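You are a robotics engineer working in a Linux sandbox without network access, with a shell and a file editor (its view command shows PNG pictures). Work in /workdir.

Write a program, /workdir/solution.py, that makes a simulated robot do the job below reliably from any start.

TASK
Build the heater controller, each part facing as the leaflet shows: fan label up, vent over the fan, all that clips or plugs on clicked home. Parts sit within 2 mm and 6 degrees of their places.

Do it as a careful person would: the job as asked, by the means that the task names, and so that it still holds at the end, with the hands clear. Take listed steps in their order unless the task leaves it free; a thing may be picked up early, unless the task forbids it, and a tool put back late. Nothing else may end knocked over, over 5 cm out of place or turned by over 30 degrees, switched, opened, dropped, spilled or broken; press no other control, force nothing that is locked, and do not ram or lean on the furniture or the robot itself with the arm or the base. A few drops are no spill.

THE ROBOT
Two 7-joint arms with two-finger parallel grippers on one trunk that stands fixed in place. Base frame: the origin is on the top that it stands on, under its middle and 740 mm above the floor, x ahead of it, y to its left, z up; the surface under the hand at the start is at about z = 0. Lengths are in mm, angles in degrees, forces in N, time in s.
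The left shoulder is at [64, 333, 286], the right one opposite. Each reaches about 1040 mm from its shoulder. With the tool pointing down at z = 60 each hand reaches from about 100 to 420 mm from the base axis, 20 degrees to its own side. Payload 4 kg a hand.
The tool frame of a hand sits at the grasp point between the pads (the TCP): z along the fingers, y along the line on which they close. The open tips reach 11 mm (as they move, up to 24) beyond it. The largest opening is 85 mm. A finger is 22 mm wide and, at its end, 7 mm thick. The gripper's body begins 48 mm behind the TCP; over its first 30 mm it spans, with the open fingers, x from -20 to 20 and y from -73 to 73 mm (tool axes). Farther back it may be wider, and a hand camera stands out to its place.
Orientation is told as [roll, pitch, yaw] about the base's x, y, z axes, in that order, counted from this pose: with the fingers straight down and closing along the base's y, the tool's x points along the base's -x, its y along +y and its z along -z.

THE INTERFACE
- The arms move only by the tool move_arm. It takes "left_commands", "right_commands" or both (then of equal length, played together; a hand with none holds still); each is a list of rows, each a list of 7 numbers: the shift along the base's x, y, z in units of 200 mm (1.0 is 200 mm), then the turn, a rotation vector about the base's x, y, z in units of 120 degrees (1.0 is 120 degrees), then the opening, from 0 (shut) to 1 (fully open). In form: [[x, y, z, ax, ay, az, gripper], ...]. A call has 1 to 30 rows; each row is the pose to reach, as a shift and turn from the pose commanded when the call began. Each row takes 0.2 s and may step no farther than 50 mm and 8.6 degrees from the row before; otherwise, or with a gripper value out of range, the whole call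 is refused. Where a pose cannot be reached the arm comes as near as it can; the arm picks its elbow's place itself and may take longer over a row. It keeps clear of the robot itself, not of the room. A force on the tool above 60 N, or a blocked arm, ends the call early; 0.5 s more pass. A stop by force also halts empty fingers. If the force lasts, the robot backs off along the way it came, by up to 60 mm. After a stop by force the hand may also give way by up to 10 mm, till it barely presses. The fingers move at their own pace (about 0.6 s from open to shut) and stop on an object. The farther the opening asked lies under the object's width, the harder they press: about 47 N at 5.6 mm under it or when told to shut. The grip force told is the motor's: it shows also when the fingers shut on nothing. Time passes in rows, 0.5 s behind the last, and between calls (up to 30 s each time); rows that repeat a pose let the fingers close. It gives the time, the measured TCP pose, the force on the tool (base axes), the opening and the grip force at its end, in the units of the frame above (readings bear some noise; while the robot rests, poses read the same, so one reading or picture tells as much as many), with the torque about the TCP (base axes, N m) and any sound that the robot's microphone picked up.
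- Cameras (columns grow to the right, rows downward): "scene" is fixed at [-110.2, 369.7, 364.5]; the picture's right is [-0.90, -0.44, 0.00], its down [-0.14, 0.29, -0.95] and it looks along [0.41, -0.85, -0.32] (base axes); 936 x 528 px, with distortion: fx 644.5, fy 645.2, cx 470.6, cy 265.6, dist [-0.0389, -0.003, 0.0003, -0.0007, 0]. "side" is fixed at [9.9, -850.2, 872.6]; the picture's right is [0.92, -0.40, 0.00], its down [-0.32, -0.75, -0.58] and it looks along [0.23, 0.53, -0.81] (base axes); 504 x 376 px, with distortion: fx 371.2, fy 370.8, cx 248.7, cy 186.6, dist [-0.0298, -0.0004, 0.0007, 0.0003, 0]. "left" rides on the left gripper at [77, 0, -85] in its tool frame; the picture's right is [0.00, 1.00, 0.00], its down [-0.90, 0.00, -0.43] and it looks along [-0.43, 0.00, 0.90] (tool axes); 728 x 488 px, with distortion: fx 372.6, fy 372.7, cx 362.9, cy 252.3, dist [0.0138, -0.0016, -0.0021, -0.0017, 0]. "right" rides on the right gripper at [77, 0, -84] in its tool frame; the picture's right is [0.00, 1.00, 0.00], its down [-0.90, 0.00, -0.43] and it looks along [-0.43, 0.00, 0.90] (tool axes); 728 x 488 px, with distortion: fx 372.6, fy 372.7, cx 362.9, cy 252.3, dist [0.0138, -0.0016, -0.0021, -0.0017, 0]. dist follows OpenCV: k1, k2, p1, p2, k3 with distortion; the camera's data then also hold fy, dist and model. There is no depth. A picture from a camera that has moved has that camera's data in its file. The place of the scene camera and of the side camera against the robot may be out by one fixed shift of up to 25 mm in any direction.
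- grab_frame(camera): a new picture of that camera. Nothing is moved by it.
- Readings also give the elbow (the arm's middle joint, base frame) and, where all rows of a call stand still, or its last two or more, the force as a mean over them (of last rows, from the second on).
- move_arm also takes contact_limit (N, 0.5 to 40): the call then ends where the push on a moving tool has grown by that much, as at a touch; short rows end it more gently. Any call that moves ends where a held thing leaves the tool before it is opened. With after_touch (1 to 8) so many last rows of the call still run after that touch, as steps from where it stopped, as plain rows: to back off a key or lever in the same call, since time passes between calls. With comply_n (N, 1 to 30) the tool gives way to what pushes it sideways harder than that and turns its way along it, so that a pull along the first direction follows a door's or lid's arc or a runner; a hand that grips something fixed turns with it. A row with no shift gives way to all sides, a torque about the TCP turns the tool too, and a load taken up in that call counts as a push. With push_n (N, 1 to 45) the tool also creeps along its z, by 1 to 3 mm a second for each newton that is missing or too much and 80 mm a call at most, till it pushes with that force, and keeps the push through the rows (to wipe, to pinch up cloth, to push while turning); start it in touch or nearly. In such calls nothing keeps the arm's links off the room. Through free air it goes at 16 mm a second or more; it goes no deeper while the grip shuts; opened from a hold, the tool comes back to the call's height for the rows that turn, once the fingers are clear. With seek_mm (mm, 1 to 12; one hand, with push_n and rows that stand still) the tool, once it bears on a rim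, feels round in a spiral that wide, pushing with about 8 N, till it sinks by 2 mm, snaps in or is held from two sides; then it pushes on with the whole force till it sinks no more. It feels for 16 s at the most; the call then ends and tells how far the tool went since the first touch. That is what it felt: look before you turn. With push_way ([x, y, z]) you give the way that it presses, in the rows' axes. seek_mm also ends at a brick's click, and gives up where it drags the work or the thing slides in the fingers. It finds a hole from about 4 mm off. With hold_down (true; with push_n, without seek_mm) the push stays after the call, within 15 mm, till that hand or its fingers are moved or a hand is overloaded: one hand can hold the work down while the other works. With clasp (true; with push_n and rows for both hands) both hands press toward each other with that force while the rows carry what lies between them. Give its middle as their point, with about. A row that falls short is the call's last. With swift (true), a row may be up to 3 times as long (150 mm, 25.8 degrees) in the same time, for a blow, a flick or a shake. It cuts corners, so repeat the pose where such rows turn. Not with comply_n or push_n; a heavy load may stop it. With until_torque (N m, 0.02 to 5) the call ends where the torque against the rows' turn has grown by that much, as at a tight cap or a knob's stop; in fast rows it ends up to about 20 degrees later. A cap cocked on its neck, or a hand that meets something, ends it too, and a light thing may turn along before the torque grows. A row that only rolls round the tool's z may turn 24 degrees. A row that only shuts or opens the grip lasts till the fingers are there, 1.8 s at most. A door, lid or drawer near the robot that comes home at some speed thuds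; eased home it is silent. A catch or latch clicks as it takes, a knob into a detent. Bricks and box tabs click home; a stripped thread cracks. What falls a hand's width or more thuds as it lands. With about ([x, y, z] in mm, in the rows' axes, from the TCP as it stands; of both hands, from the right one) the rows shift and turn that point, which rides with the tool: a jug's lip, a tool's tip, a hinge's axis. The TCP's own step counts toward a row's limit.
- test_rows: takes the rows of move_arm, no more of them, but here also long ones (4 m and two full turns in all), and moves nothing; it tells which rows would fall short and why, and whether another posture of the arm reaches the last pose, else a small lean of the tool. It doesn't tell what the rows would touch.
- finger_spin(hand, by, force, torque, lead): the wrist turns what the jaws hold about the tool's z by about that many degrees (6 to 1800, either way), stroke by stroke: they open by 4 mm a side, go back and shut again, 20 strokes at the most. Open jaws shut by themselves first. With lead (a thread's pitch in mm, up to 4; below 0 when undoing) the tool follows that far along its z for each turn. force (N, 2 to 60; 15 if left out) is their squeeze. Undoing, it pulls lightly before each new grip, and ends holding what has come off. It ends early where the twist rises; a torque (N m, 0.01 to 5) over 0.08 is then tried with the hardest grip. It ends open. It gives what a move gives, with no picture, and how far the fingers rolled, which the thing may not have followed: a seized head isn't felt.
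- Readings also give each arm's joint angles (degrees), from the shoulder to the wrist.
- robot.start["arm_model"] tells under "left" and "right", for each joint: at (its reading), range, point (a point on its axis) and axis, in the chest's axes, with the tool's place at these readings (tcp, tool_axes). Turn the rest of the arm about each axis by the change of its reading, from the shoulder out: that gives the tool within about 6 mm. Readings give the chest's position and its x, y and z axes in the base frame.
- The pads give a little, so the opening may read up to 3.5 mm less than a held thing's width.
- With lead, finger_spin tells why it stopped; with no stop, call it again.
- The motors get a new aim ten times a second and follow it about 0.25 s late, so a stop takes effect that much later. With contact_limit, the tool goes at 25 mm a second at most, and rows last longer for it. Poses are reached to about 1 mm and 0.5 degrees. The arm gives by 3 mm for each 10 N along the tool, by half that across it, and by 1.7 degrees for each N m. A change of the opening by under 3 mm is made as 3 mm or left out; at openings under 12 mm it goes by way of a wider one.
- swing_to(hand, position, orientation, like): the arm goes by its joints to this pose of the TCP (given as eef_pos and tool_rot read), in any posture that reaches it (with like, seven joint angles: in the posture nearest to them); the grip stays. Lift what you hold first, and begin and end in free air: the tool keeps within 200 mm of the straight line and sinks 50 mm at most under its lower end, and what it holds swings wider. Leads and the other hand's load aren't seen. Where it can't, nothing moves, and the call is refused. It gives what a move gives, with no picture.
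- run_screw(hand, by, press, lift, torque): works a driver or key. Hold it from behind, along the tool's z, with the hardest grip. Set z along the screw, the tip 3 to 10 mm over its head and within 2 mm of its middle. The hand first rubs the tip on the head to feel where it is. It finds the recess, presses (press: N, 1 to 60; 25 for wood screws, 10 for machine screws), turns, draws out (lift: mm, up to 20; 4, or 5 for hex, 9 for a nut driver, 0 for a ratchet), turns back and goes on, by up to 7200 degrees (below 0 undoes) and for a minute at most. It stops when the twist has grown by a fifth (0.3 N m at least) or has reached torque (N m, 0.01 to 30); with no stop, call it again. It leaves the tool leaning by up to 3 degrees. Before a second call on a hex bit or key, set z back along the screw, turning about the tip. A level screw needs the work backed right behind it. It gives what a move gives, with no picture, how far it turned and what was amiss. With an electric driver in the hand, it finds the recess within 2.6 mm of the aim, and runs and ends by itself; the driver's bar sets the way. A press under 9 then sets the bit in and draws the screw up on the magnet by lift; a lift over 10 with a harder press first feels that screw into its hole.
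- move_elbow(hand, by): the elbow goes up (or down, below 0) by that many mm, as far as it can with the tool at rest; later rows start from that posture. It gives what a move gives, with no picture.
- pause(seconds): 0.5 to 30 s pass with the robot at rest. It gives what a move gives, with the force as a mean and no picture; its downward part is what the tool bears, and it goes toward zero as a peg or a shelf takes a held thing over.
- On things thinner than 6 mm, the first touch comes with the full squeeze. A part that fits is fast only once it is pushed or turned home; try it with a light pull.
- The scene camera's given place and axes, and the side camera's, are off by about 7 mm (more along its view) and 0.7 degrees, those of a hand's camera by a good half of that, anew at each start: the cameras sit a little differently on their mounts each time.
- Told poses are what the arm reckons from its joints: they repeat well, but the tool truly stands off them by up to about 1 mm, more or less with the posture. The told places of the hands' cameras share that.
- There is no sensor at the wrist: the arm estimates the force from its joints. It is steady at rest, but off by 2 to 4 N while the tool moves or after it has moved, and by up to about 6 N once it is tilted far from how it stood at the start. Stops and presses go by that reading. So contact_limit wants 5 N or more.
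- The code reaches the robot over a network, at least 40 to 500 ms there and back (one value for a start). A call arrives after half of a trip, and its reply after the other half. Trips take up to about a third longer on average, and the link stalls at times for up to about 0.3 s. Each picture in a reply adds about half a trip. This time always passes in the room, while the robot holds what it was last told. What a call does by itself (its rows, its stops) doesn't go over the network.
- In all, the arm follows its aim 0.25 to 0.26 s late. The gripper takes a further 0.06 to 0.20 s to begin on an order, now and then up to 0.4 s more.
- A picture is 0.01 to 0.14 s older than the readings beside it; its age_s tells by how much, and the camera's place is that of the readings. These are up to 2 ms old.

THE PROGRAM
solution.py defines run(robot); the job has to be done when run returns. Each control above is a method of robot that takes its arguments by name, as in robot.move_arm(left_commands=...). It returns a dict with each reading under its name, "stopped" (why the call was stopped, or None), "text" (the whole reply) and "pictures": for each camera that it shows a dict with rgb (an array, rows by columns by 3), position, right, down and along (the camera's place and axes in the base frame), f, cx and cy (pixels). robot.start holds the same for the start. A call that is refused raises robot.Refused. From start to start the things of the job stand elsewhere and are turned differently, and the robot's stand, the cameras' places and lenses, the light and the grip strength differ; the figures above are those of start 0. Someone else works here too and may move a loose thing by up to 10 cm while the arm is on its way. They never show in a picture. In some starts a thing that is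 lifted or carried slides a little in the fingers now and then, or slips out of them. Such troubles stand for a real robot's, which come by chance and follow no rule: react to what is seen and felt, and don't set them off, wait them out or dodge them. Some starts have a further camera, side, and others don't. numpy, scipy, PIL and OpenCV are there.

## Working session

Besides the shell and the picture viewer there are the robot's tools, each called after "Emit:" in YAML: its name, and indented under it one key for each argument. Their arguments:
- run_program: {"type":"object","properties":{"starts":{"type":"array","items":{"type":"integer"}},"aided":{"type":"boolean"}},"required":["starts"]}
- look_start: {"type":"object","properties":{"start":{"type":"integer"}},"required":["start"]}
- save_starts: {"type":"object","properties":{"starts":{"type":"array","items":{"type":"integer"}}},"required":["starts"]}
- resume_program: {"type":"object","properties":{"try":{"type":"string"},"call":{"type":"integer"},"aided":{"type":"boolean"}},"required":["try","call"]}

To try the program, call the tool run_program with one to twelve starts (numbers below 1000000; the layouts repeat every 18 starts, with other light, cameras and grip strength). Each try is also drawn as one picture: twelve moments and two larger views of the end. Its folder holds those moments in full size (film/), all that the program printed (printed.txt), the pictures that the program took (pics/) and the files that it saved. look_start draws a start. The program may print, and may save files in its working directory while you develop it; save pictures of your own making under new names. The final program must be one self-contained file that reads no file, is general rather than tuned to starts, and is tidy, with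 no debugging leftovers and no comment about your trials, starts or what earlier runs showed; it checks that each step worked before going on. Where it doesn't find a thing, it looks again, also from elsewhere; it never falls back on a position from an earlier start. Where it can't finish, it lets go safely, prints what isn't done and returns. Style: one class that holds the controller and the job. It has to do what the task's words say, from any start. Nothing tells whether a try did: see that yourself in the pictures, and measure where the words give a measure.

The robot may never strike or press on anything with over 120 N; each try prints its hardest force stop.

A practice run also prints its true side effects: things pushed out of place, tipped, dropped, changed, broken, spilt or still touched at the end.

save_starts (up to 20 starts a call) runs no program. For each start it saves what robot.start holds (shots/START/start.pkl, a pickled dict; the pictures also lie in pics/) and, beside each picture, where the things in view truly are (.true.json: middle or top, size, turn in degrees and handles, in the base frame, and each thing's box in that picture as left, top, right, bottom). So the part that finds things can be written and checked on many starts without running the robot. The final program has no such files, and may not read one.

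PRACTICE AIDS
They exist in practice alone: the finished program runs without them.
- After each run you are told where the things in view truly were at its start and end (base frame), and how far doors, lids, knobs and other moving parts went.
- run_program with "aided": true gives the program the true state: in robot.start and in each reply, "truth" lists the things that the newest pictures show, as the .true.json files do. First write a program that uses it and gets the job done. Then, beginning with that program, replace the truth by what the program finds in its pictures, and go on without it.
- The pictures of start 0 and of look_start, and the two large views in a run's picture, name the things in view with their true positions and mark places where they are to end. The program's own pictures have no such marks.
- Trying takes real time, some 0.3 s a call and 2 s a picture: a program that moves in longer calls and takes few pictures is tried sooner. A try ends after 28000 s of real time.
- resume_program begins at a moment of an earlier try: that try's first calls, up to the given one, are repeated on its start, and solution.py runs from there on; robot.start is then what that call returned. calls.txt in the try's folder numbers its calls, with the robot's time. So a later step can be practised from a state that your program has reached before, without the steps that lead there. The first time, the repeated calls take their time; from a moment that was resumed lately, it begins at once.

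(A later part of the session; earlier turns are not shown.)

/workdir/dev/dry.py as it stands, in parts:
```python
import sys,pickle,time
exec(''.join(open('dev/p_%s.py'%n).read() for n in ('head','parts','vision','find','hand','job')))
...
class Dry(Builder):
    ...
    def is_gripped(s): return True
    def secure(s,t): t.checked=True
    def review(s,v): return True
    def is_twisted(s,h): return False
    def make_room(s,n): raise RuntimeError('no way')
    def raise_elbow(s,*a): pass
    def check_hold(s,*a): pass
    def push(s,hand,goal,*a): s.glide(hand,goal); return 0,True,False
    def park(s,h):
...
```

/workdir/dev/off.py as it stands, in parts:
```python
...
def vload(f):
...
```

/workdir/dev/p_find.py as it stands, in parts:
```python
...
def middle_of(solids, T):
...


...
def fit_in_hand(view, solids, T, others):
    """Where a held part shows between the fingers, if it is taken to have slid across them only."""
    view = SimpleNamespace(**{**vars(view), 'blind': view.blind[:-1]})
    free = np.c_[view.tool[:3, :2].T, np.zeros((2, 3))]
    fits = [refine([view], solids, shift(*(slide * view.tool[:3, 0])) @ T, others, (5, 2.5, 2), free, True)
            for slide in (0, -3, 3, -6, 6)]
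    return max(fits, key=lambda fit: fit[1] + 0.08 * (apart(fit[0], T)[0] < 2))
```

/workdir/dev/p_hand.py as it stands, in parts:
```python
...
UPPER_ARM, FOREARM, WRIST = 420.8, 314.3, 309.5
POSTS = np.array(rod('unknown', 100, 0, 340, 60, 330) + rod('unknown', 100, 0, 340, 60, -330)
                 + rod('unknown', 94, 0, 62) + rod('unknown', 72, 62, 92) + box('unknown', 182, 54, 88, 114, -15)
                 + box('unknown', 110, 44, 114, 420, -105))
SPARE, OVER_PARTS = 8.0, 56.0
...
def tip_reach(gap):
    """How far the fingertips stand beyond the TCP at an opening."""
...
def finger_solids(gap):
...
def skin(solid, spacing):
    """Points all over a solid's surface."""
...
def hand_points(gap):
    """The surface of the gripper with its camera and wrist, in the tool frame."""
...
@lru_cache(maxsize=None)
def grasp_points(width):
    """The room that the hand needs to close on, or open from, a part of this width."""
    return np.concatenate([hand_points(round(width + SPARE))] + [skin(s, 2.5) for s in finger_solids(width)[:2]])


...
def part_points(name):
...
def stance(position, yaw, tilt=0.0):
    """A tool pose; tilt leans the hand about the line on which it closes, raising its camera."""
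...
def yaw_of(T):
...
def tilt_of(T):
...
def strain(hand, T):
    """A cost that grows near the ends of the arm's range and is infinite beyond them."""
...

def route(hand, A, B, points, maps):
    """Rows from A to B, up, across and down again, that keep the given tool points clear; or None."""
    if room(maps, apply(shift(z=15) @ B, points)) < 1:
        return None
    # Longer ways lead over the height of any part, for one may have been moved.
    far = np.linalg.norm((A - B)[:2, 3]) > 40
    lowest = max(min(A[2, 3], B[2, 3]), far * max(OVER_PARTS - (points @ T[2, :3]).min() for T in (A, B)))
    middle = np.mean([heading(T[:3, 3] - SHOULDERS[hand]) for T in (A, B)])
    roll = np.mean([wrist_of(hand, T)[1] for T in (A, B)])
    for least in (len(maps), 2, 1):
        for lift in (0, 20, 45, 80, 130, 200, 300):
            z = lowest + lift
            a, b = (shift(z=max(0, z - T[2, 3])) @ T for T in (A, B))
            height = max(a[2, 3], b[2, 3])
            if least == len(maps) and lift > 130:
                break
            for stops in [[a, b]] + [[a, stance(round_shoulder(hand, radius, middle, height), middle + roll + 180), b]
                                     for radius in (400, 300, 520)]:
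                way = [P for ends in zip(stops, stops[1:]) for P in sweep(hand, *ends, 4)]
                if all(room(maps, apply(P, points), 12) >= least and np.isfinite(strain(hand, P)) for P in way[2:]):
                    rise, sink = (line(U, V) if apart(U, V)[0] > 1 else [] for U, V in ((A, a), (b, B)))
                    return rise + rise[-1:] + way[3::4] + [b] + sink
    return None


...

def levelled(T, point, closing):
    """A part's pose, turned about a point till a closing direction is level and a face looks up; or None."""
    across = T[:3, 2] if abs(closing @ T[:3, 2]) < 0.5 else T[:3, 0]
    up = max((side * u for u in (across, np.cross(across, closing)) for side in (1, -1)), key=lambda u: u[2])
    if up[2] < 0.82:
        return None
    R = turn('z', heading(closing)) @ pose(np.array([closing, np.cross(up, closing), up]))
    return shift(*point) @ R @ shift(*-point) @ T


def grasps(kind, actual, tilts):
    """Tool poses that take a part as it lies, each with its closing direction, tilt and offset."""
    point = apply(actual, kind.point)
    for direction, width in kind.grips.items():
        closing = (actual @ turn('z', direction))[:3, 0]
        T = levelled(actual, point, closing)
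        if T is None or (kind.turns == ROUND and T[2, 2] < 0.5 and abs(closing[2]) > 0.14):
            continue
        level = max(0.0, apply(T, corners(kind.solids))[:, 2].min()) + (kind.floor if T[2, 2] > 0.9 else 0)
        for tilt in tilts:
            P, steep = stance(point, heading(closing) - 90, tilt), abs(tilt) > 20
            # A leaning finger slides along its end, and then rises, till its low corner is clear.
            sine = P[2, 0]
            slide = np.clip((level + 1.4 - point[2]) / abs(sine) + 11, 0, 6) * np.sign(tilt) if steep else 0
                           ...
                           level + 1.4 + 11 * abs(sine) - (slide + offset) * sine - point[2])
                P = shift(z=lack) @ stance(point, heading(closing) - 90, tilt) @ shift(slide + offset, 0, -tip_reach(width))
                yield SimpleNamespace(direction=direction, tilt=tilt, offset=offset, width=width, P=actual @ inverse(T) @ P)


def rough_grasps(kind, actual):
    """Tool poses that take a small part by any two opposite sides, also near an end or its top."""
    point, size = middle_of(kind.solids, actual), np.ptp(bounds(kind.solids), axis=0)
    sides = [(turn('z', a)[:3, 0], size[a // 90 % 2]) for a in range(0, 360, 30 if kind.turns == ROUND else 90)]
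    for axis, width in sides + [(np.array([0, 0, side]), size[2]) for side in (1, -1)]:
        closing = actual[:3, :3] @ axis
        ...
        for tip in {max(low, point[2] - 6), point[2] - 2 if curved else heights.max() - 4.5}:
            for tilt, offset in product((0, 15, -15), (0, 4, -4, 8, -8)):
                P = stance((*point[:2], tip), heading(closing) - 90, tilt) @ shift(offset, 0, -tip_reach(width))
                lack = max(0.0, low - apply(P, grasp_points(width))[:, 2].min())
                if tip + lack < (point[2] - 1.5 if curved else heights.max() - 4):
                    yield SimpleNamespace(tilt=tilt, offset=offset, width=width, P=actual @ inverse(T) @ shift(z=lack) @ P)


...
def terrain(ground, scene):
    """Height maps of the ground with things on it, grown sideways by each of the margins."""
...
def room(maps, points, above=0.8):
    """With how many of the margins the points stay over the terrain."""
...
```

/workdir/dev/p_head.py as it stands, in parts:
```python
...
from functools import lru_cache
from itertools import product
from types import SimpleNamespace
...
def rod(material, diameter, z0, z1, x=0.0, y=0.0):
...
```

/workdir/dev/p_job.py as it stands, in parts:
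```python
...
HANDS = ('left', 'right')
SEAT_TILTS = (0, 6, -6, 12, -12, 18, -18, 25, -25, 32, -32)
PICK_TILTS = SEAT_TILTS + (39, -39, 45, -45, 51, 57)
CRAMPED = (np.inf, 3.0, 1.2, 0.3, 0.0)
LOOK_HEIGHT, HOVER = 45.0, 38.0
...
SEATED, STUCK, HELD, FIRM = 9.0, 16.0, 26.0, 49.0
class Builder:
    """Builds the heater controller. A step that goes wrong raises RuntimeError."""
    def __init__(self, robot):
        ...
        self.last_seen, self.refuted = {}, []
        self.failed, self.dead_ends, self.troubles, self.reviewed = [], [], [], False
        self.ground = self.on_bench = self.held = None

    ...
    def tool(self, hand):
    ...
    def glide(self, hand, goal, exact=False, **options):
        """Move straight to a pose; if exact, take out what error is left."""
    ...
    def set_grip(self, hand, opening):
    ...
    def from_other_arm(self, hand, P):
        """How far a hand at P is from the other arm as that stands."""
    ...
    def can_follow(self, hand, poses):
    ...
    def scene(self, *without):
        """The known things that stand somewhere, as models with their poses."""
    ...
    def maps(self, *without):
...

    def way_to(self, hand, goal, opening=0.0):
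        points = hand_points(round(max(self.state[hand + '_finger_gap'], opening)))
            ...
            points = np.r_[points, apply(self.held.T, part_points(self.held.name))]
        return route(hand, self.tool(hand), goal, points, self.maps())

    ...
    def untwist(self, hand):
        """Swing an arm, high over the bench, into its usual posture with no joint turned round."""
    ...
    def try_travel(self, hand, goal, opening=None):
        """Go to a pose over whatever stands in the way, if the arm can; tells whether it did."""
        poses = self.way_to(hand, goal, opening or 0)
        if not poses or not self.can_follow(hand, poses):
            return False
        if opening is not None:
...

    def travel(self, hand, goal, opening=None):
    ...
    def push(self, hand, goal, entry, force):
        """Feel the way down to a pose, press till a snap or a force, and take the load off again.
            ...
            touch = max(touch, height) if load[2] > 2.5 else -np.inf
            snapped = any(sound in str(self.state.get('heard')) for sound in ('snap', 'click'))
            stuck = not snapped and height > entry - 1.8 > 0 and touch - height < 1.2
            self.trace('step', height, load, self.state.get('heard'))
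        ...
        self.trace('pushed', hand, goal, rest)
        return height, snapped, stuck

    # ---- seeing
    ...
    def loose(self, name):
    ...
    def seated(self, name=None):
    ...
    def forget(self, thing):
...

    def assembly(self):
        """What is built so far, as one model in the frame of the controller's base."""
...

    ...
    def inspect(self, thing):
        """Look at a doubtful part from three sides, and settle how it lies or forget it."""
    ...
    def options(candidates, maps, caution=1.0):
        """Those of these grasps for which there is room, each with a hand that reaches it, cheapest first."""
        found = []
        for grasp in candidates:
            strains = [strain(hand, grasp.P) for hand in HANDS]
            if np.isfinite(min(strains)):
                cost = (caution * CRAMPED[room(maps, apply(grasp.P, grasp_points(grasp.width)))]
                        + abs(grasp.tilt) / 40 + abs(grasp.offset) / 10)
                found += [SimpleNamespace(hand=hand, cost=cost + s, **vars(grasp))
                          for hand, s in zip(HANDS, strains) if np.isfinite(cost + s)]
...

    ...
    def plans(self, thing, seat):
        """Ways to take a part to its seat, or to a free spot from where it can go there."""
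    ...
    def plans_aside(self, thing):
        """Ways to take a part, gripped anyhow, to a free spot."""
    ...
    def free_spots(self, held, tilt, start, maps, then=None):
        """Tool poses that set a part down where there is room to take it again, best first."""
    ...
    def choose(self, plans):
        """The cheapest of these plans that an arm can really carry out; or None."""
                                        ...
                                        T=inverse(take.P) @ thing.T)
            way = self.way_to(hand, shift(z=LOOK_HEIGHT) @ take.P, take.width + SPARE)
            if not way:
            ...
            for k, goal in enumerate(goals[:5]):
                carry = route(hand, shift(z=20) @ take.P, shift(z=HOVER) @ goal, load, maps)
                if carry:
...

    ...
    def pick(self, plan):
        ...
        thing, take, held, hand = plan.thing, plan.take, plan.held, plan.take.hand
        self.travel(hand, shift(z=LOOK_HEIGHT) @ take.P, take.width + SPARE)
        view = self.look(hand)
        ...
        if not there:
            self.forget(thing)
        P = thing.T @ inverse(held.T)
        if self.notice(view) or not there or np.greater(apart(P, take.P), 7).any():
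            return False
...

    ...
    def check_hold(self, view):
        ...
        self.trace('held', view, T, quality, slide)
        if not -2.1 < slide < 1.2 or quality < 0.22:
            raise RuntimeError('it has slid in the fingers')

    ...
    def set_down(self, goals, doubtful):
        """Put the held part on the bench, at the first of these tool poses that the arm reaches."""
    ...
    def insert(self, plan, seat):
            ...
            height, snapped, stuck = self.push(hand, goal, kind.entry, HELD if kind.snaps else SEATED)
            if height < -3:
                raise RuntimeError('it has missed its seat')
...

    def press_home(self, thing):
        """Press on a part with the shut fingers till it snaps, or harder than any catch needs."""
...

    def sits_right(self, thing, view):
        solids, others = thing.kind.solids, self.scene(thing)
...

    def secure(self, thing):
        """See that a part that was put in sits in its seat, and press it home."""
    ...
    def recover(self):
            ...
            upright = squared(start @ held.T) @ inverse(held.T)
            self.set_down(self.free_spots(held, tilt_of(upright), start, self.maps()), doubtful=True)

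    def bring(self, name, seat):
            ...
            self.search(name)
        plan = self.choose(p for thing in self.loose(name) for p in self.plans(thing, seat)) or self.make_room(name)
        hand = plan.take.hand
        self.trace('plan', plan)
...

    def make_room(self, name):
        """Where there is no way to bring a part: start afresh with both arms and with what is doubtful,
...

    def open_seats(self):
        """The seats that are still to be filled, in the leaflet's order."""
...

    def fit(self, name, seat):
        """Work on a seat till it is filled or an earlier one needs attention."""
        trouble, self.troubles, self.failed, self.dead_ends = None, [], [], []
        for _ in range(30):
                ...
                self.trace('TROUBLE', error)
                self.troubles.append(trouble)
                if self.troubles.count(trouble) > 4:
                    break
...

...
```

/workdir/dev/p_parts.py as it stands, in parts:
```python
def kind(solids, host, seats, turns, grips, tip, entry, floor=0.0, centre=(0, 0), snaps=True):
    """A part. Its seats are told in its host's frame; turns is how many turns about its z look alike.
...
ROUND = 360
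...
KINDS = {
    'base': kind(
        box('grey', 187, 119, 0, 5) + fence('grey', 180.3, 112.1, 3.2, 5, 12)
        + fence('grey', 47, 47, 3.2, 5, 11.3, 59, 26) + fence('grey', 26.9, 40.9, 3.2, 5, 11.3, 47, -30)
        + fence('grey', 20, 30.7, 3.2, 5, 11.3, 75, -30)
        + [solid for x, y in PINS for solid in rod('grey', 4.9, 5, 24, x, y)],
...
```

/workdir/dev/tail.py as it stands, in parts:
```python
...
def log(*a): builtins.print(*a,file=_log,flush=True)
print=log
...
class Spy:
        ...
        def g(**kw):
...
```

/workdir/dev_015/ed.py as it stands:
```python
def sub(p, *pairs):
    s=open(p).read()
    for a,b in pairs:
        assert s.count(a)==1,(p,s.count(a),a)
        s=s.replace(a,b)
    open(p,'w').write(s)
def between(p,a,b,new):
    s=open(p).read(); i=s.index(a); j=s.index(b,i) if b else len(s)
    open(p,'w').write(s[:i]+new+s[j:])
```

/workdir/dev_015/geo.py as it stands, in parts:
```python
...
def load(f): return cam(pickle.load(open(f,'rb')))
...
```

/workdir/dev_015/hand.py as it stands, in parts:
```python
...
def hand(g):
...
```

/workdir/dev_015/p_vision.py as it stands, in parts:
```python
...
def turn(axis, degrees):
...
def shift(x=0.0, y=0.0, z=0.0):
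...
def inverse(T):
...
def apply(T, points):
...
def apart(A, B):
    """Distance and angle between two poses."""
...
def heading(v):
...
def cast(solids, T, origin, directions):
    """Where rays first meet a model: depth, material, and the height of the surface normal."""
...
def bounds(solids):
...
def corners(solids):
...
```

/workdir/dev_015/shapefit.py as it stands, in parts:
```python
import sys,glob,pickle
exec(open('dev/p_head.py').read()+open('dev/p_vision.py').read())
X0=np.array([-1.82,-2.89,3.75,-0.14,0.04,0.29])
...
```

```bash
cd /workdir && python3 - <<'E'
exec(open('dev/ed.py').read())
sub('dev/p_find.py',("for slide in (0, -3, 3, -6, 6)]","for slide in (0, -3, 3)]"))
sub('dev/p_job.py',("if not -2.1 < slide < 1.2 or","if not -2.4 < slide < 1.5 or"),("if height < -3:","if height < -3.5 and not snapped:"))
E
cat > dev/e9.py <<'E'
exec(open('dev/off.py').read()); exec(open('dev/p_job.py').read())
def world(run,k):
    v=vload(f'runs/{run}/v{k:03d}.pkl')
    b=Builder.__new__(Builder); b.things=v.things; b.fixtures=v.fixtures; b.ground,b.on_bench=pickle.load(open(f'runs/{run}/ground.pkl','rb')); b.state=v.d['state']; b.parked=set(); b.held=None; b.dead_ends=[]; b.failed=[]
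    return b,v
if __name__=='__main__':
  for k in (35,41):
    b,v=world('016_start23',k)
    th=[t for t in b.loose('clip') if t.T[2,3]>10][0]; maps=b.maps(th)
    G=list(rough_grasps(th.kind,th.T)); print(k,len(G),'with room',sum(room(maps,apply(g.P,grasp_points(g.width)))>0 for g in G),'fingers only',[(round(yaw_of(g.P)),g.tilt,g.offset) for g in G if room(maps,apply(g.P,grasp_points(g.width)[:]@np.diag([1,1,1])[:, :])[grasp_points(g.width)[:,2]>-40])>0][:40])
    G=list(grasps(th.kind,th.T,PICK_TILTS)); print('  normal',[(round(yaw_of(g.P)),g.tilt,[round(float(strain(h,g.P)),1) for h in HANDS]) for g in G if room(maps,apply(g.P,grasp_points(g.width)))>0][:30])
    print('  aside',[(p.take.hand[0],round(yaw_of(p.take.P)),p.take.tilt,p.take.offset,round(float(p.cost),1)) for p in b.plans_aside(th)][:10])
E
python3 dev/e9.py
```

```text
35 360 with room 16 fingers only [(-19, 15, -8), (-19, 0, -8), (-19, 15, -8), (-19, -15, -8), (10, 15, -8), (10, 0, -8), (10, 15, -8), (10, -15, -8), (-199, -15, 8), (-199, 0, 8), (-199, 15, 8), (-199, -15, 8), (-170, -15, 8), (-170, 0, 8), (-170, 15, 8), (-170, -15, 8)]
  normal []
  aside [('r', -170, 0, 8, 2.0), ('r', -170, -15, 8, 2.4), ('r', -170, -15, 8, 2.4), ('r', 10, 0, -8, 2.7), ('r', 10, 15, -8, 3.4), ('r', 10, 15, -8, 3.4), ('r', -199, 0, 8, 3.8), ('r', -199, -15, 8, 4.2), ('r', -199, -15, 8, 4.2), ('r', -170, 15, 8, 5.4)]
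41 360 with room 0 fingers only []
  normal []
  aside []
```

```bash
cd /workdir && cat > /tmp/f.py <<'E'
__name__='x'
exec(open('dev/e9.py').read())
b,v=world('016_start20',81)
s=b.state
print({k:s[k] for k in s if k.endswith(('eef_pos','tool_rot','elbow','angles'))})
th=b.loose('fan')[0]; print(th.T[:3,3],heading(th.T[:3,0]))
P=sorted(b.plans(th,KINDS['fan'].seats[0]),key=lambda p:p.cost)
for p in P[:14]: print(p.take.hand,p.take.direction,p.take.tilt,round(p.cost,1),p.goal is not None,'wrist',apply(p.take.P,[0,0,-WRIST]).round(),'other',round(b.from_other_arm(p.take.hand,p.take.P)))
take=P[0].take; maps=b.maps(th); held=SimpleNamespace(name='fan',kind=th.kind,hand=take.hand,width=40,T=inverse(take.P)@th.T)
G=b.free_spots(held,take.tilt,take.P,maps,P[0].then)
load=np.r_[hand_points(40),apply(held.T,part_points('fan'))]
for g in G[:8]:
    r=route(take.hand,shift(z=20)@take.P,shift(z=38)@g,load,maps)
    print(g[:3,3].round(),round(yaw_of(g)),r and len(r),r and [round(b.from_other_arm('right',x)) for x in r])
    if g is G[0]:
        for x in r: print('   ',x[:3,3].round(),round(yaw_of(x)),apply(x,[0,0,-WRIST]).round())
E
python3 /tmp/f.py 2>&1 | sed 's/np.float64//g' | cut -c1-420
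```

```text
{'left_eef_pos': [59.6, 789.1, 230.2], 'left_tool_rot': [-0.1, 0.1, 179.9], 'left_joint angles': [-66.9, 26.3, 34.9, 91.2, -16.1, 67.4, 105.4], 'left_elbow': [128.1, 507.1, 661.1], 'right_eef_pos': [159.6, 342.9, 77.5], 'right_tool_rot': [0.9, -45.2, 127.7], 'right_joint angles': [60.4, 55.3, -7.5, 82.7, -62.8, 39.1, -65.7], 'right_elbow': [235.9, -32.0, 526.0]}
[152.3  351.84   0.  ] 38.145158470407786
left 270 -32 7.1 True wrist [287. 457. 296.] other -111
left 270 -39 7.1 False wrist [313. 478. 273.] other -106
right 0 39 7.2 False wrist [279. 191. 273.] other 112
right 0 45 7.2 False wrist [295. 170. 251.] other 124
left 270 -32 7.3 True wrist [287. 457. 296.] other -111
left 270 -45 7.4 False wrist [334. 494. 251.] other -100
left 180 -45 7.5 False wrist [295. 170. 251.] other -120
right 0 51 7.5 False wrist [309. 152. 226.] other 138
right 180 -45 7.6 False wrist [295. 170. 251.] other 174
right 180 -39 7.6 False wrist [279. 191. 273.] other 152
right 0 57 7.8 False wrist [322. 135. 199.] other 151
left 270 -32 8.0 False wrist [287. 457. 296.] other -111
left 0 45 8.7 False wrist [295. 170. 251.] other -120
left 180 -39 8.8 False wrist [279. 191. 273.] other -119
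Traceback (most recent call last):
  File "/tmp/f.py", line 10, in <module>
    G=b.free_spots(held,take.tilt,take.P,maps,P[0].then)
                                              ^^^^^^^^^
AttributeError: 'types.SimpleNamespace' object has no attribute 'then'. Did you mean: 'thing'?
```

```bash
cd /workdir && for s in 16 20 27; do grep -A12 "^== radio" runs/016_start$s/log.txt | grep "push\|seated\|PLAN" | cut -c1-260; done; grep -A14 "^== hood" runs/016_start27/log.txt | head -22 | cut -c1-170; echo; grep -A9 "^== clip" runs/016_start20/log.txt | sed -n 1,10p | cut -c1-260
```

```text
 PLAN #538 radio left dir=270 tilt=-12 cost=3.2 direct spin 0 [268. 261.  37.] -> [328.  47.  53.]
  push [-0.15 -0.36] 7.0:1 4.9:1 2.8:1 1.3:6 1.2:12 1.1:17 1.1:21(-2,4) 1.0:25(-2,4) 0.8:29(-4,4) | left [ 0.15 -1.06  1.34] [-1.  2.  2.]
  v51 seated radio q=0.78 a=0.81 [0.39 0.5  0.  ] 1.3
  push 4.6:1 2.4:7 2.3:12 2.2:19 2.1:23 2.0:28 2.0:32 1.9:36(-4,3) 1.8:40(-4,2) 1.8:44(-4,2) 1.7:49(-5,2) 1.7:55(-3,3) | left [ 0.19 -1.84  2.34] [-0. -1.  3.]
 PLAN #588 plug left dir=90 tilt=-45 cost=7.8 stage roll 90 [481. 244.  26.] -> [406. 291.  27.]
 PLAN #591 radio right dir=270 tilt=6 cost=5.8 stage roll 0 [621. 125.  36.] -> [-64. 177.  36.]
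  push 5.2:-0 3.0:1 0.9:-1 0.5:3 0.4:8 | left [-0.35  0.76  0.49] [-1.  1.  1.]
 PLAN #617 radio right dir=270 tilt=0 cost=2.4 direct spin 0 [-66. 180.  35.] -> [217. 131.  52.]
  push [-0.7   0.31] 7.4:0 6.1:3 6.1:7 6.1:11 6.1:15(-2,-4) 6.1:18(-2,-3) | left [-0.4   0.21  6.  ] [-1.  0.  1.]
 PLAN #505 radio right dir=270 tilt=-12 cost=3.8 direct spin 0 [ 191. -174.   37.] -> [ 283. -431.   54.]
  push [ 0.27 -0.05] 7.1:0 4.8:0 4.9:6 4.9:12 4.9:18 4.8:26 | left [ 0.67 -0.25  4.88] [-1.  0.  0.]
  v52 seated radio q=0.80 a=0.79 [0.24 0.41 0.  ] -0.5
  push 2.0:6 1.7:13 1.5:18 1.7:24 1.6:30 1.6:36 1.5:42 1.4:48 0.9:54 | left [ 0.61 -0.32  1.86] [-0. -1.  2.]
 PLAN #555 plug right dir=90 tilt=-39 cost=7.7 stage roll 90 [434. -82.  27.] -> [395. -67.  25.]
== hood #745 t=1071.6 real=1210
 PLAN #746 hood right dir=0 tilt=0 cost=0.5 direct spin 0 [ 399. -754.   63.] -> [ 290. -442.   69.]
   elbow right t=1079.1 [-57.4, 19.3, -38.8, 135.9, 24.0, 31.3, 3.7]
  v73 refit assembly s=0.48 d [-0.44  0.29 -0.06] -0.15 z 0.33
  v73 seated board q=0.46 a=0.23 [0.08 0.1  0.  ] 0.5
  v73 seated fan q=0.61 a=0.81 [0.06 0.41 0.  ] -0.3
  v73 seated sensor q=0.94 a=0.81 [0.25 0.11 0.  ] -0.0
  v73 seated power q=0.87 a=0.90 [ 0.31 -0.32  0.  ] -0.1
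== board #751 t=1080.4 real=1216
  v74 refit assembly s=0.59 d [ 0.14 -0.22 -0.95] 0.1 z -0.62
  v74 seated board q=0.44 a=0.70 [-0.07  0.33  0.  ] 0.4
== hood #755 t=1087.6 real=1222
 PLAN #756 hood right dir=0 tilt=0 cost=0.6 direct spin 0 [ 399. -754.   63.] -> [ 290. -442.   68.]
   elbow right t=1095.2 [-45.6, 16.4, -23.5, 136.5, 13.9, 29.0, 15.2]
  v75 refit assembly s=0.48 d [0.08 0.28 0.86] -0.04 z 0.23
  v76 refit hood s=0.69 d [0.13 0.94 0.  ] 0.11 z 0.0
  v77 held hood slide=-0.3 q=0.67 gap 56.8
  push [-0.12  0.05] 7.6:-0 4.5:-1 1.2:4 1.1:9 1.1:15 1.0:21(-4,-0) 0.9:27 | left [ 0.18 -0.05  1.57] [-1. -0. -1.]
  v78 refit assembly s=0.62 d [-0.2   0.08  1.14] -0.04 z 1.37
  v78 seated hood q=0.59 a=0.89 [-0.  0.  0.] 0.0
  push 3.0:0 -0.3:0 -0.5:6 -0.7:12 -0.8:18 -0.8:27 -0.9:33(-4,-0) -2.1:36<snap> | left [-0.58  0.2  -1.81] [-1. -0.  4.]
== display #805 t=1154.5 real=1322

== clip #263 t=352.8 real=429
 PLAN #264 clip right dir=255 tilt=0 cost=0.6 direct spin -210 [461. 214.  29.] -> [276. 146.  46.]
  v33 refit clip s=0.79 d [1.34 0.5  0.  ] 0.0 z 0.05
  v34 held clip slide=-0.4 q=0.38 gap 12.8
  v34 refit assembly s=0.60 d [ 0.08 -0.18 -0.19] -0.08 z 0.16
  push [-0.27  0.12] 6.7:0 4.8:1 2.6:0 0.7:4 0.6:9 0.6:12 0.5:15 0.5:19(-1,-4) 0.4:23(-2,-5) 0.3:28(-2,-6) | left [0.43 1.42 0.59] [-1.  0. -1.]
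  v35 refit assembly s=0.66 d [0.58 0.63 0.09] 0.35 z 0.25
  v35 seated clip q=0.71 a=0.95 [0.29 0.42 0.  ] 0.0
  push 4.0:1 -1.0:1 -1.1:4 -1.2:8 -1.3:12 -1.3:15 -1.4:21(-3,-4) -1.5:24(-4,-4) -1.7:28(-4,-5) -1.7:30(-4,-5) -1.7:34(-3,-7) -1.8:37(-3,-6) -1.8:40(-3,-6) -1.9:46(-3,-6) -1.9:49(-3,-6) -1.9:53(-4,-7) | left [ 0.17  1.17 -0.99] [-0. -1.  4.]
== clip #323 t=417.4 real=503
```

```bash
cd /workdir && python3 - <<'E'
import glob,re
for d in sorted(glob.glob('runs/012_*')+glob.glob('runs/016_*')):
    L=open(d+'/log.txt').read().split('\n'); name=None
    for i,l in enumerate(L):
        if 'PLAN' in l: plan=l.split(); 
        if l.startswith('  push') and not l.startswith('  push [') and any('seated' in x for x in L[i-3:i]):
            prev=[x for x in L[:i] if x.startswith('  push [')][-1]
            f=lambda s:[re.sub(r'\(.*?\)','',x) for x in s.split('|')[0].split(']')[-1].split() if ':' in x]
            a,b=f(prev),f(l); t=next(x for x in b if float(x.split(':')[1].split('<')[0])>4)
            if 'snap' not in l or plan[2]=='radio': print(d[5:],plan[2],plan[3][0],plan[5],'first:',*a[-5:],'| press:',t,'..',*b[-3:])
E
```

```text
012_start0 fan r tilt=0 first: -0.4:6 -0.4:11 -0.5:20 -0.5:24 -0.6:30 | press: -0.9:11 .. -1.3:39 -1.3:45 -1.3:50
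012_start0 sensor r tilt=-18 first: -0.4:4 -0.5:11 -0.5:17 -0.5:23 -0.5:32 | press: 0.1:6 .. -0.4:37 -0.3:43 -0.4:49
012_start0 power r tilt=0 first: -0.2:2 -0.2:10 -0.2:16 -0.2:23 -0.2:30 | press: -0.6:9 .. -0.8:41 -0.8:47 -0.9:56
012_start1 fan r tilt=-12 first: -0.7:3 -0.7:11 -0.7:15 -0.8:24 -0.9:28 | press: -0.0:6 .. -0.3:38 -0.4:44 -0.5:50
012_start1 sensor r tilt=-18 first: 0.0:3 -0.1:8 -0.1:15 -0.1:24 -0.1:30 | press: 0.8:6 .. 0.4:41 0.3:48 0.3:54
012_start1 power r tilt=-25 first: 1.0:8 0.8:13 0.8:19 0.8:26 0.7:34 | press: 0.8:7 .. 0.5:42 0.5:48 0.4:54
012_start5 radio r tilt=0 first: 5.0:6 4.7:11 4.7:17 4.6:24 4.6:30 | press: 0.1:9 .. -0.1:18 -0.2:24 -1.3:27<snap>
012_start5 fan r tilt=-32 first: 0.0:8 0.0:13 0.0:20 -0.1:24 -0.1:28 | press: 0.9:5 .. 0.6:41 0.5:45 0.5:52
012_start5 sensor r tilt=0 first: -0.2:3 -0.3:10 -0.3:14 -0.3:19 -0.4:27 | press: -0.8:5 .. -1.2:40 -1.2:45 -1.1:52
012_start5 power r tilt=-12 first: 0.3:5 0.3:10 0.3:15 0.3:22 0.3:27 | press: -0.0:10 .. -0.3:42 -0.3:47 -0.4:51
012_start7 radio l tilt=0 first: 1.6:5 1.4:11 1.4:16 1.3:21 1.2:26 | press: 0.9:8 .. 0.6:28 0.5:33 -0.5:36<snap>
012_start7 fan l tilt=0 first: 0.1:8 0.1:15 0.1:16 -0.0:22 -0.1:29 | press: -0.5:8 .. -0.6:44 -0.7:48 -0.7:54
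012_start7 sensor l tilt=-18 first: 0.0:10 -0.1:14 -0.1:19 -0.1:23 -0.2:27 | press: 0.5:5 .. -0.1:43 -0.1:47 -0.2:52
012_start8 fan r tilt=0 first: -0.1:8 -0.2:14 -0.2:17 -0.2:22 -0.3:27 | press: -1.0:9 .. -1.2:46 -1.2:49 -1.2:52
012_start8 sensor r tilt=0 first: -0.1:12 -0.1:16 -0.1:20 -0.0:24 -0.0:27 | press: -1.1:5 .. -1.5:42 -1.5:46 -1.6:49
012_start8 power r tilt=0 first: 0.3:13 0.2:16 0.2:19 0.2:23 0.4:26 | press: -0.8:8 .. -1.0:43 -1.0:46 -1.1:50
012_start9 radio r tilt=-12 first: 3.1:0 1.5:8 1.3:16 1.2:21 1.1:28 | press: 2.1:10 .. 1.3:41 1.2:47 1.2:53
012_start9 fan r tilt=-25 first: -0.1:10 -0.1:17 -0.1:22 -0.2:25 -0.3:32 | press: 0.6:9 .. 0.3:41 0.3:46 0.2:52
012_start9 sensor r tilt=0 first: -1.0:5 -1.0:11 -1.0:17 -1.0:23 -1.1:29 | press: -1.2:6 .. -1.3:43 -1.4:48 -1.4:54
012_start9 power r tilt=0 first: -0.6:1 -0.6:7 -0.7:15 -0.7:19 -0.7:27 | press: -1.0:6 .. -1.3:42 -1.3:48 -1.3:53
016_start16 radio l tilt=-12 first: 1.2:12 1.1:17 1.1:21 1.0:25 0.8:29 | press: 2.4:7 .. 1.8:44 1.7:49 1.7:55
016_start20 clip r tilt=0 first: 0.6:12 0.5:15 0.5:19 0.4:23 0.3:28 | press: -1.2:8 .. -1.9:46 -1.9:49 -1.9:53
016_start27 radio r tilt=-12 first: 4.8:0 4.9:6 4.9:12 4.9:18 4.8:26 | press: 2.0:6 .. 1.5:42 1.4:48 0.9:54
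```

```bash
cd /workdir && python3 - <<'E'
exec(open('dev/ed.py').read())
H='dev/p_hand.py'; J='dev/p_job.py'
sub(H,
("rod('unknown', 100, 0, 340, 60, 330) + rod('unknown', 100, 0, 340, 60, -330)","rod('unknown', 100, 0, 700, 60, 330) + rod('unknown', 100, 0, 700, 60, -330)"),
('''def grasp_points(width):
    """The room that the hand needs to close on, or open from, a part of this width."""
    return np.concatenate([hand_points(round(width + SPARE))] + [skin(s, 2.5) for s in finger_solids(width)[:2]])''',
'''def grasp_points(width, spare=SPARE):
    """The room that the hand needs to close on, or open from, a part of this width."""
    return np.concatenate([hand_points(round(width + spare))] + [skin(s, 2.5) for s in finger_solids(width)[:2]])'''),
('''def route(hand, A, B, points, maps):
    """Rows from A to B, up, across and down again, that keep the given tool points clear; or None."""
    if room(maps, apply(shift(z=15) @ B, points)) < 1:
        return None''','''def routes(hand, A, B, points, maps):
    """Ways from A to B, up, across and down again, that keep the given tool points clear; best first."""
    if room(maps, apply(shift(z=15) @ B, points)) < 1:
        return'''),
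("""                    return rise + rise[-1:] + way[3::4] + [b] + sink
    return None
""","""                    yield rise + rise[-1:] + way[3::4] + [b] + sink
"""),
("""            P, steep = stance(point, heading(closing) - 90, tilt), abs(tilt) > 20
""","""            P, steep = stance(point, heading(closing) - 90, tilt), abs(tilt) > 20
"""),
("""                P = shift(z=lack) @ stance(point, heading(closing) - 90, tilt) @ shift(slide + offset, 0, -tip_reach(width))
                yield SimpleNamespace(direction=direction, tilt=tilt, offset=offset, width=width, P=actual @ inverse(T) @ P)
""","""                yield grasp(actual @ inverse(T) @ shift(z=lack) @ P @ shift(slide + offset), tilt, offset, width, SPARE,
                            direction)
"""),
("def levelled(",'''def grasp(tips, tilt, offset, width, spare, direction=None):
    """A way to be on a part: the fingertips' pose, how far they lean and are off its middle, and their opening."""
    return SimpleNamespace(P=tips @ shift(z=-tip_reach(width)), tilt=tilt, offset=offset, width=width, spare=spare,
                           direction=direction)


def levelled('''),
("range(0, 360, 30 if kind.turns == ROUND else 90)","range(0, 360, 15 if kind.turns == ROUND else 90)"),
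("""            for tilt, offset in product((0, 15, -15), (0, 4, -4, 8, -8)):
                P = stance((*point[:2], tip), heading(closing) - 90, tilt) @ shift(offset, 0, -tip_reach(width))
                lack = max(0.0, low - apply(P, grasp_points(width))[:, 2].min())
                if tip + lack < (point[2] - 1.5 if curved else heights.max() - 4):
                    yield SimpleNamespace(tilt=tilt, offset=offset, width=width, P=actual @ inverse(T) @ shift(z=lack) @ P)
""","""            for tilt, offset in product((0, 15, -15, 30, -30), (0, 4, -4, 8, -8)):
                P = stance((*point[:2], tip), heading(closing) - 90, tilt) @ shift(offset)
                lack = max(0.0, low - P[2, 3] + 11 * abs(P[2, 0]))
                if tip + lack < (point[2] - 1.5 if curved else heights.max() - 4):
                    yield grasp(actual @ inverse(T) @ shift(z=lack) @ P, tilt, offset, width, SPARE / 2)


def presses(kind, T, tilts):
    \"\"\"Tool poses in which the shut fingers, or their lower edge, bear on the middle of a part's top.\"\"\"
    above = apply(T, (0, 0, 100))
    top = above - (0, 0, cast(kind.solids, T, above, np.array([[0, 0, -1.0]]))[0][0])
    for direction, tilt, offset in product(range(0, 360, 30), tilts, (0, 3, -3)):
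        P = shift(*top) @ turn('z', heading(T[:3, 0]) + direction) @ stance((offset, 0, 0), 0, tilt)
        yield grasp(P @ shift(11 * np.sign(tilt)), tilt, offset, 0, 0, direction)
"""),
)
sub('dev/p_head.py',("import product","import islice, product"))
sub(J,
("def way_to(self, hand, goal, opening=0.0):","def ways_to(self, hand, goal, opening):"),
("return route(hand, self.tool(hand), goal, points, self.maps())","return routes(hand, self.tool(hand), goal, points, self.maps())"),
("""        poses = self.way_to(hand, goal, opening or 0)
        if not poses or not self.can_follow(hand, poses):
            return False""","""        poses = next((way for way in islice(self.ways_to(hand, goal, opening or 0), 6) if self.can_follow(hand, way)), None)
        if not poses:
            return False"""),
("""            snapped = any(sound in str(self.state.get('heard')) for sound in ('snap', 'click'))
""","""            snapped = self.heard_snap()
"""),
("return height, snapped, stuck\n","""return height, snapped or self.heard_snap(), stuck

    def heard_snap(self):
        return any(sound in str(self.state.get('heard')) for sound in ('snap', 'click'))
"""),
("""        for grasp in candidates:
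            strains = [strain(hand, grasp.P) for hand in HANDS]
            if np.isfinite(min(strains)):
                cost = (caution * CRAMPED[room(maps, apply(grasp.P, grasp_points(grasp.width)))]
                        + abs(grasp.tilt) / 40 + abs(grasp.offset) / 10)
                found += [SimpleNamespace(hand=hand, cost=cost + s, **vars(grasp))""",
"""        for way in candidates:
            strains = [strain(hand, way.P) for hand in HANDS]
            if np.isfinite(min(strains)):
                cost = (caution * CRAMPED[room(maps, apply(way.P, grasp_points(way.width, way.spare)))]
                        + abs(way.tilt) / 40 + abs(way.offset) / 10)
                found += [SimpleNamespace(hand=hand, cost=cost + s, **vars(way))"""),
("way = self.way_to(hand, shift(z=LOOK_HEIGHT) @ take.P, take.width + SPARE)","way = next(self.ways_to(hand, shift(z=LOOK_HEIGHT) @ take.P, take.width + take.spare), None)"),
("carry = route(hand, shift(z=20) @ take.P, shift(z=HOVER) @ goal, load, maps)","carry = next(routes(hand, shift(z=20) @ take.P, shift(z=HOVER) @ goal, load, maps), None)"),
("self.travel(hand, shift(z=LOOK_HEIGHT) @ take.P, take.width + SPARE)","self.travel(hand, shift(z=LOOK_HEIGHT) @ take.P, take.width + take.spare)"),
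("""        self.forget(thing)
        self.held = held
""","""        self.forget(thing)
        self.held, held.origin = held, [P] * bool(apply(thing.T, corners(thing.kind.solids))[:, 2].min() < 1)
"""),
("""            self.set_down(self.free_spots(held, tilt_of(upright), start, self.maps()), doubtful=True)""",
 """            self.set_down(self.free_spots(held, tilt_of(upright), start, self.maps()) + held.origin, doubtful=True)"""),
("""        plan = self.choose(p for thing in self.loose(name) for p in self.plans(thing, seat)) or self.make_room(name)
""","""        # A part that has fallen onto the work goes first, before others hem it in.
        things = [t for t in self.loose(name) if self.is_on_work(t)] or self.loose(name)
        plan = self.choose(p for thing in things for p in self.plans(thing, seat)) or self.make_room(things)
"""),
("""    def assembly(self):""","""    def is_on_work(self, thing):
        base = self.seated('base')[0]
        middle = apply(inverse(base.T), middle_of(thing.kind.solids, thing.T))
        return (np.abs(middle) < bounds(base.kind.solids)[1])[:2].all()

    def assembly(self):"""),
("self.failed, self.dead_ends, self.troubles, self.reviewed = [], [], [], False","self.failed, self.dead_ends, self.blocked, self.reviewed = [], [], 0, False"),
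("trouble, self.troubles, self.failed, self.dead_ends = None, [], [], []","trouble, troubles = None, []\n        self.failed, self.dead_ends, self.blocked = [], [], 0"),
("""                self.troubles.append(trouble)
                if self.troubles.count(trouble) > 4:""","""                troubles.append(trouble)
                if troubles.count(trouble) > 4:"""),
)
between(J,'    def make_room','    def open_seats','''    def make_room(self, things):
        """Where there is no way to bring any of these parts: give a plan that moves one or a neighbour aside,
        or, every other time, start afresh with both arms and with what is doubtful."""
        self.failed, self.blocked = [], self.blocked + 1
        if self.blocked % 2:
            loose = [t for t in self.things if not t.seat and not t.doubtful]
            own = np.concatenate([apply(t.T, part_points(t.name)) for t in things])
            gaps = [cdist(apply(t.T, part_points(t.name)), own).min() for t in loose]
            for gap, thing in sorted(zip(gaps, loose), key=lambda pair: pair[0]):
                plan = gap < 40 and self.choose(self.plans_aside(thing))
                if plan:
                    return plan
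        for hand in HANDS:
            self.untwist(hand)
        for thing in things + [t for t in self.things if t.doubtful]:
            self.inspect(thing)
        raise RuntimeError('there is no way to take it there')

''')
between(J,'    def press_home','    def sits_right','''    def reach_top(self, thing, used):
        """Bring the shut fingers over a seated part, clear of its neighbours and turned unlike the used ways."""
        hand, sunk = thing.hand, shift(z=-2.5) @ thing.T
        maps = terrain(self.ground, self.scene(thing) + [(POSTS, np.eye(4)), (thing.kind.solids, shift(z=-1.5) @ sunk)])
        ways = [way for way in self.options(presses(thing.kind, sunk, SEAT_TILTS), maps)
                if way.hand == hand and way.direction not in used]
        ways.sort(key=lambda way: way.cost + abs(way.tilt) / 15 + apart(way.P, self.tool(hand))[1] / 150)
        for way in ways[:12]:
            if self.try_travel(hand, shift(z=20) @ way.P):
                used.append(way.direction)
                return shift(z=2.5) @ way.P
        return None

    def press_home(self, thing):
        """Press on a part with the shut fingers till it snaps, or twice harder than any catch needs."""
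        hand, used, height = thing.hand, [], None
        self.set_grip(hand, 0)
        while len(used) < 2 and not thing.clicked:
            goal = self.reach_top(thing, used)
            if goal is None:
                break
            self.glide(hand, shift(z=6) @ goal, exact=True, contact_limit=15)
            height, thing.clicked, _ = self.push(hand, goal, 8, FIRM)
            self.glide(hand, shift(z=35) @ goal)
        if height is None:
            raise RuntimeError('there is no way to press it home')
        if not thing.clicked and abs(height + 1) > 2:
            thing.T, thing.seat, thing.doubtful = shift(z=height) @ thing.T, None, True
            raise RuntimeError('it does not go home')

''')
sub('dev/dry.py',("def secure(s,t): t.checked=True","""def secure(s,t):
        if t.kind.snaps and os.environ.get('PRESS'):
            s.set_grip(t.hand,0); u=[]
            for _ in range(2):
                g=s.reach_top(t,u); print('P'+('NONE' if g is None else '%d'%round(tilt_of(g))),end=' ')
                if g is not None: s.glide(t.hand,shift(z=35)@g)
        t.checked=True"""),("def make_room(s,n)","def make_room(s,n)"))
E
sed -i 's/^import sys,pickle,time/import sys,pickle,time,os/' dev/dry.py; python3 dev/e9.py 2>&1 | grep aside | cut -c1-200; PRESS=1 timeout 560 python3 dev/dry.py 0 1 3 4 6 8 10 12 14 2>&1 | sed 's/\[[lr]-\?[0-9]*\] //g; s/([0-9]*)//g' | cut -c1-520
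```

```text
  aside [('r', -185, 0, 4, 1.6), ('r', -185, -30, 0, 2.0), ('r', -185, -30, 0, 2.0), ('r', -170, -30, 0, 2.0), ('r', -170, -30, 0, 2.0), ('r', -185, -15, 4, 2.0), ('r', -185, -15, 4, 2.0), ('r', -199,
  aside []
0: spa:r spa:l spa:l18 spa:l18 boa:r cli:r P0 P0 cli:l P0 P0 cli:r P0 P0 cli:r-32 P-6 P-6 rel:r>0 rel:r-39>90 rel:r P0 P0 rel:l18>0 rel:l>0 rel:l-39>90 rel:r P6 P6 rad:r P6 P0 plu:r-45>90 plu:r P-6 P-6 fan:r sen:r-18 pow:r hoo:r P0 P0 dis:r P0 P0 kno:r-6 P-6 P-6 kno:r-12 P0 P0  sim 558 real 14
1: spa:r spa:r spa:r-6 spa:r-18 boa:r-6 cli:r P0 P0 cli:r P0 P0 cli:r-12 P-6 P-6 cli:r-12 P-12 P-18 rel:r-45>90 rel:r P0 P0 rel:r18>0 rel:r-39>90 rel:r P-6 P-6 rad:r-25 P-6 P-6 plu:l-45>90 plu:r12 P12 P-12 fan:r-12 sen:r-18 pow:r-25 hoo:r-6 P-12 P12 dis:r-6 P-6 P-6 kno:r P0 P0 kno:r-18 P-18 P-18  sim 487 real 13
3: spa:r spa:r spa:l-12 spa:l-6 boa:l-6 cli:l P0 P0 cli:l P0 P0 cli:r P0 P0 cli:r P0 P0 rel:l-45>90 rel:l P0 P0 rel:l>0 rel:l-45>90 rel:l P-6 P-6 rad:l-6 P-6 P-6 plu:r-39>90 plu:r P-6 P6 fan:r sen:r pow:l-12 hoo:r P0 P0 dis:r P0 P0 kno:r P0 P0 kno:r-6 P0 P0  sim 558 real 17
4: spa:l spa:l spa:l spa:l-6 boa:l cli:l P0 P0 cli:l P0 P0 cli:l P0 P0 cli:l P0 P0 rel:l-45>90 rel:l P0 P0 rel:r-45>90 rel:r P-6 P-6 rad:r P-6 P0 plu:l-25>0 plu:l-39>90 plu:l P6 P6 fan:r-32 sen:r-6 pow:l6 hoo:r P0 P0 dis:r P0 P0 kno:r P0 P0 kno:r-6 P-6 P-6  sim 522 real 12
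6: spa:r spa:l6 spa:r-18 spa:r-32 boa:r cli:r P0 P0 cli:r-6 P-6 P-6 cli:r P0 P0 cli:r-6 P0 P0 rel:r57>-90 rel:r P0 P0 rel:r>0 rel:r-39>90 rel:r P-6 P-6 rad:r-6 P6 P0 plu:r-39>90 plu:r P-6 P-6 fan:r sen:r pow:r hoo:r P0 P0 dis:r P0 P0 kno:r6 P6 P-6 kno:r-25 P0 P0  sim 499 real 11
8: spa:l spa:l spa:l spa:r12 boa:r cli:l P0 P0 cli:l P0 P0 cli:l P0 P0 cli:l P0 P0 rel:l-45>90 rel:l P0 P0 rel:l-39>90 rel:l6 P-6 P-6 rad:r P-6 P0 plu:r45>-90 plu:l-18 P-6 P6 fan:r sen:r pow:r hoo:r P0 P0 dis:l P0 P0 kno:r P0 P0 kno:r P0 P0  sim 489 real 15
10: spa:r-6 spa:r-12 spa:l spa:l6 boa:r cli:r-6 P-6 P-6 cli:r P0 P0 cli:l P0 P0 cli:l18 P6 P6 rel:l45>-90 rel:r P0 P0 rel:r-45>90 rel:r P-6 P-6 rad:r51>0 rad:r P6 P0 plu:r45>-90 plu:r P6 P-6 fan:r-32 sen:r pow:r hoo:r P0 P0 dis:r P0 P0 kno:r P0 P0 kno:r-18 P0 P0  sim 531 real 12
12: spa:r spa:r spa:r spa:l boa:r cli:r P0 P0 cli:r P0 P0 cli:r P0 P0 cli:r12 P0 P0 rel:r-39>90 rel:r P0 P0 rel:r>0 rel:r-45>90 rel:r P-6 P-6 rad:r P-6 P-6 plu:l-39>90 plu:l P-6 P6 fan:l6 sen:l pow:l-18>0 pow:r-12 hoo:r P0 P0 dis:r P0 P0 kno:r P0 P0 kno:r-12 P0 P0  sim 494 real 14
14: spa:r spa:l6 spa:r-18 spa:r-25 boa:r cli:r P0 P0 cli:r-6 P-6 P-6 cli:r P0 P0 cli:r-18 P0 P0 rel:l-45>90 rel:r P0 P0 rel:r6>0 rel:r-39>90 rel:r P-6 P-6 rad:l-12>0 rad:r P6 P0 plu:l45>-90 plu:r P-6 P-6 fan:r sen:r pow:r hoo:r P0 P0 dis:r P0 P0 kno:r-6 P-6 P-6 kno:r P0 P0  sim 579 real 13
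```

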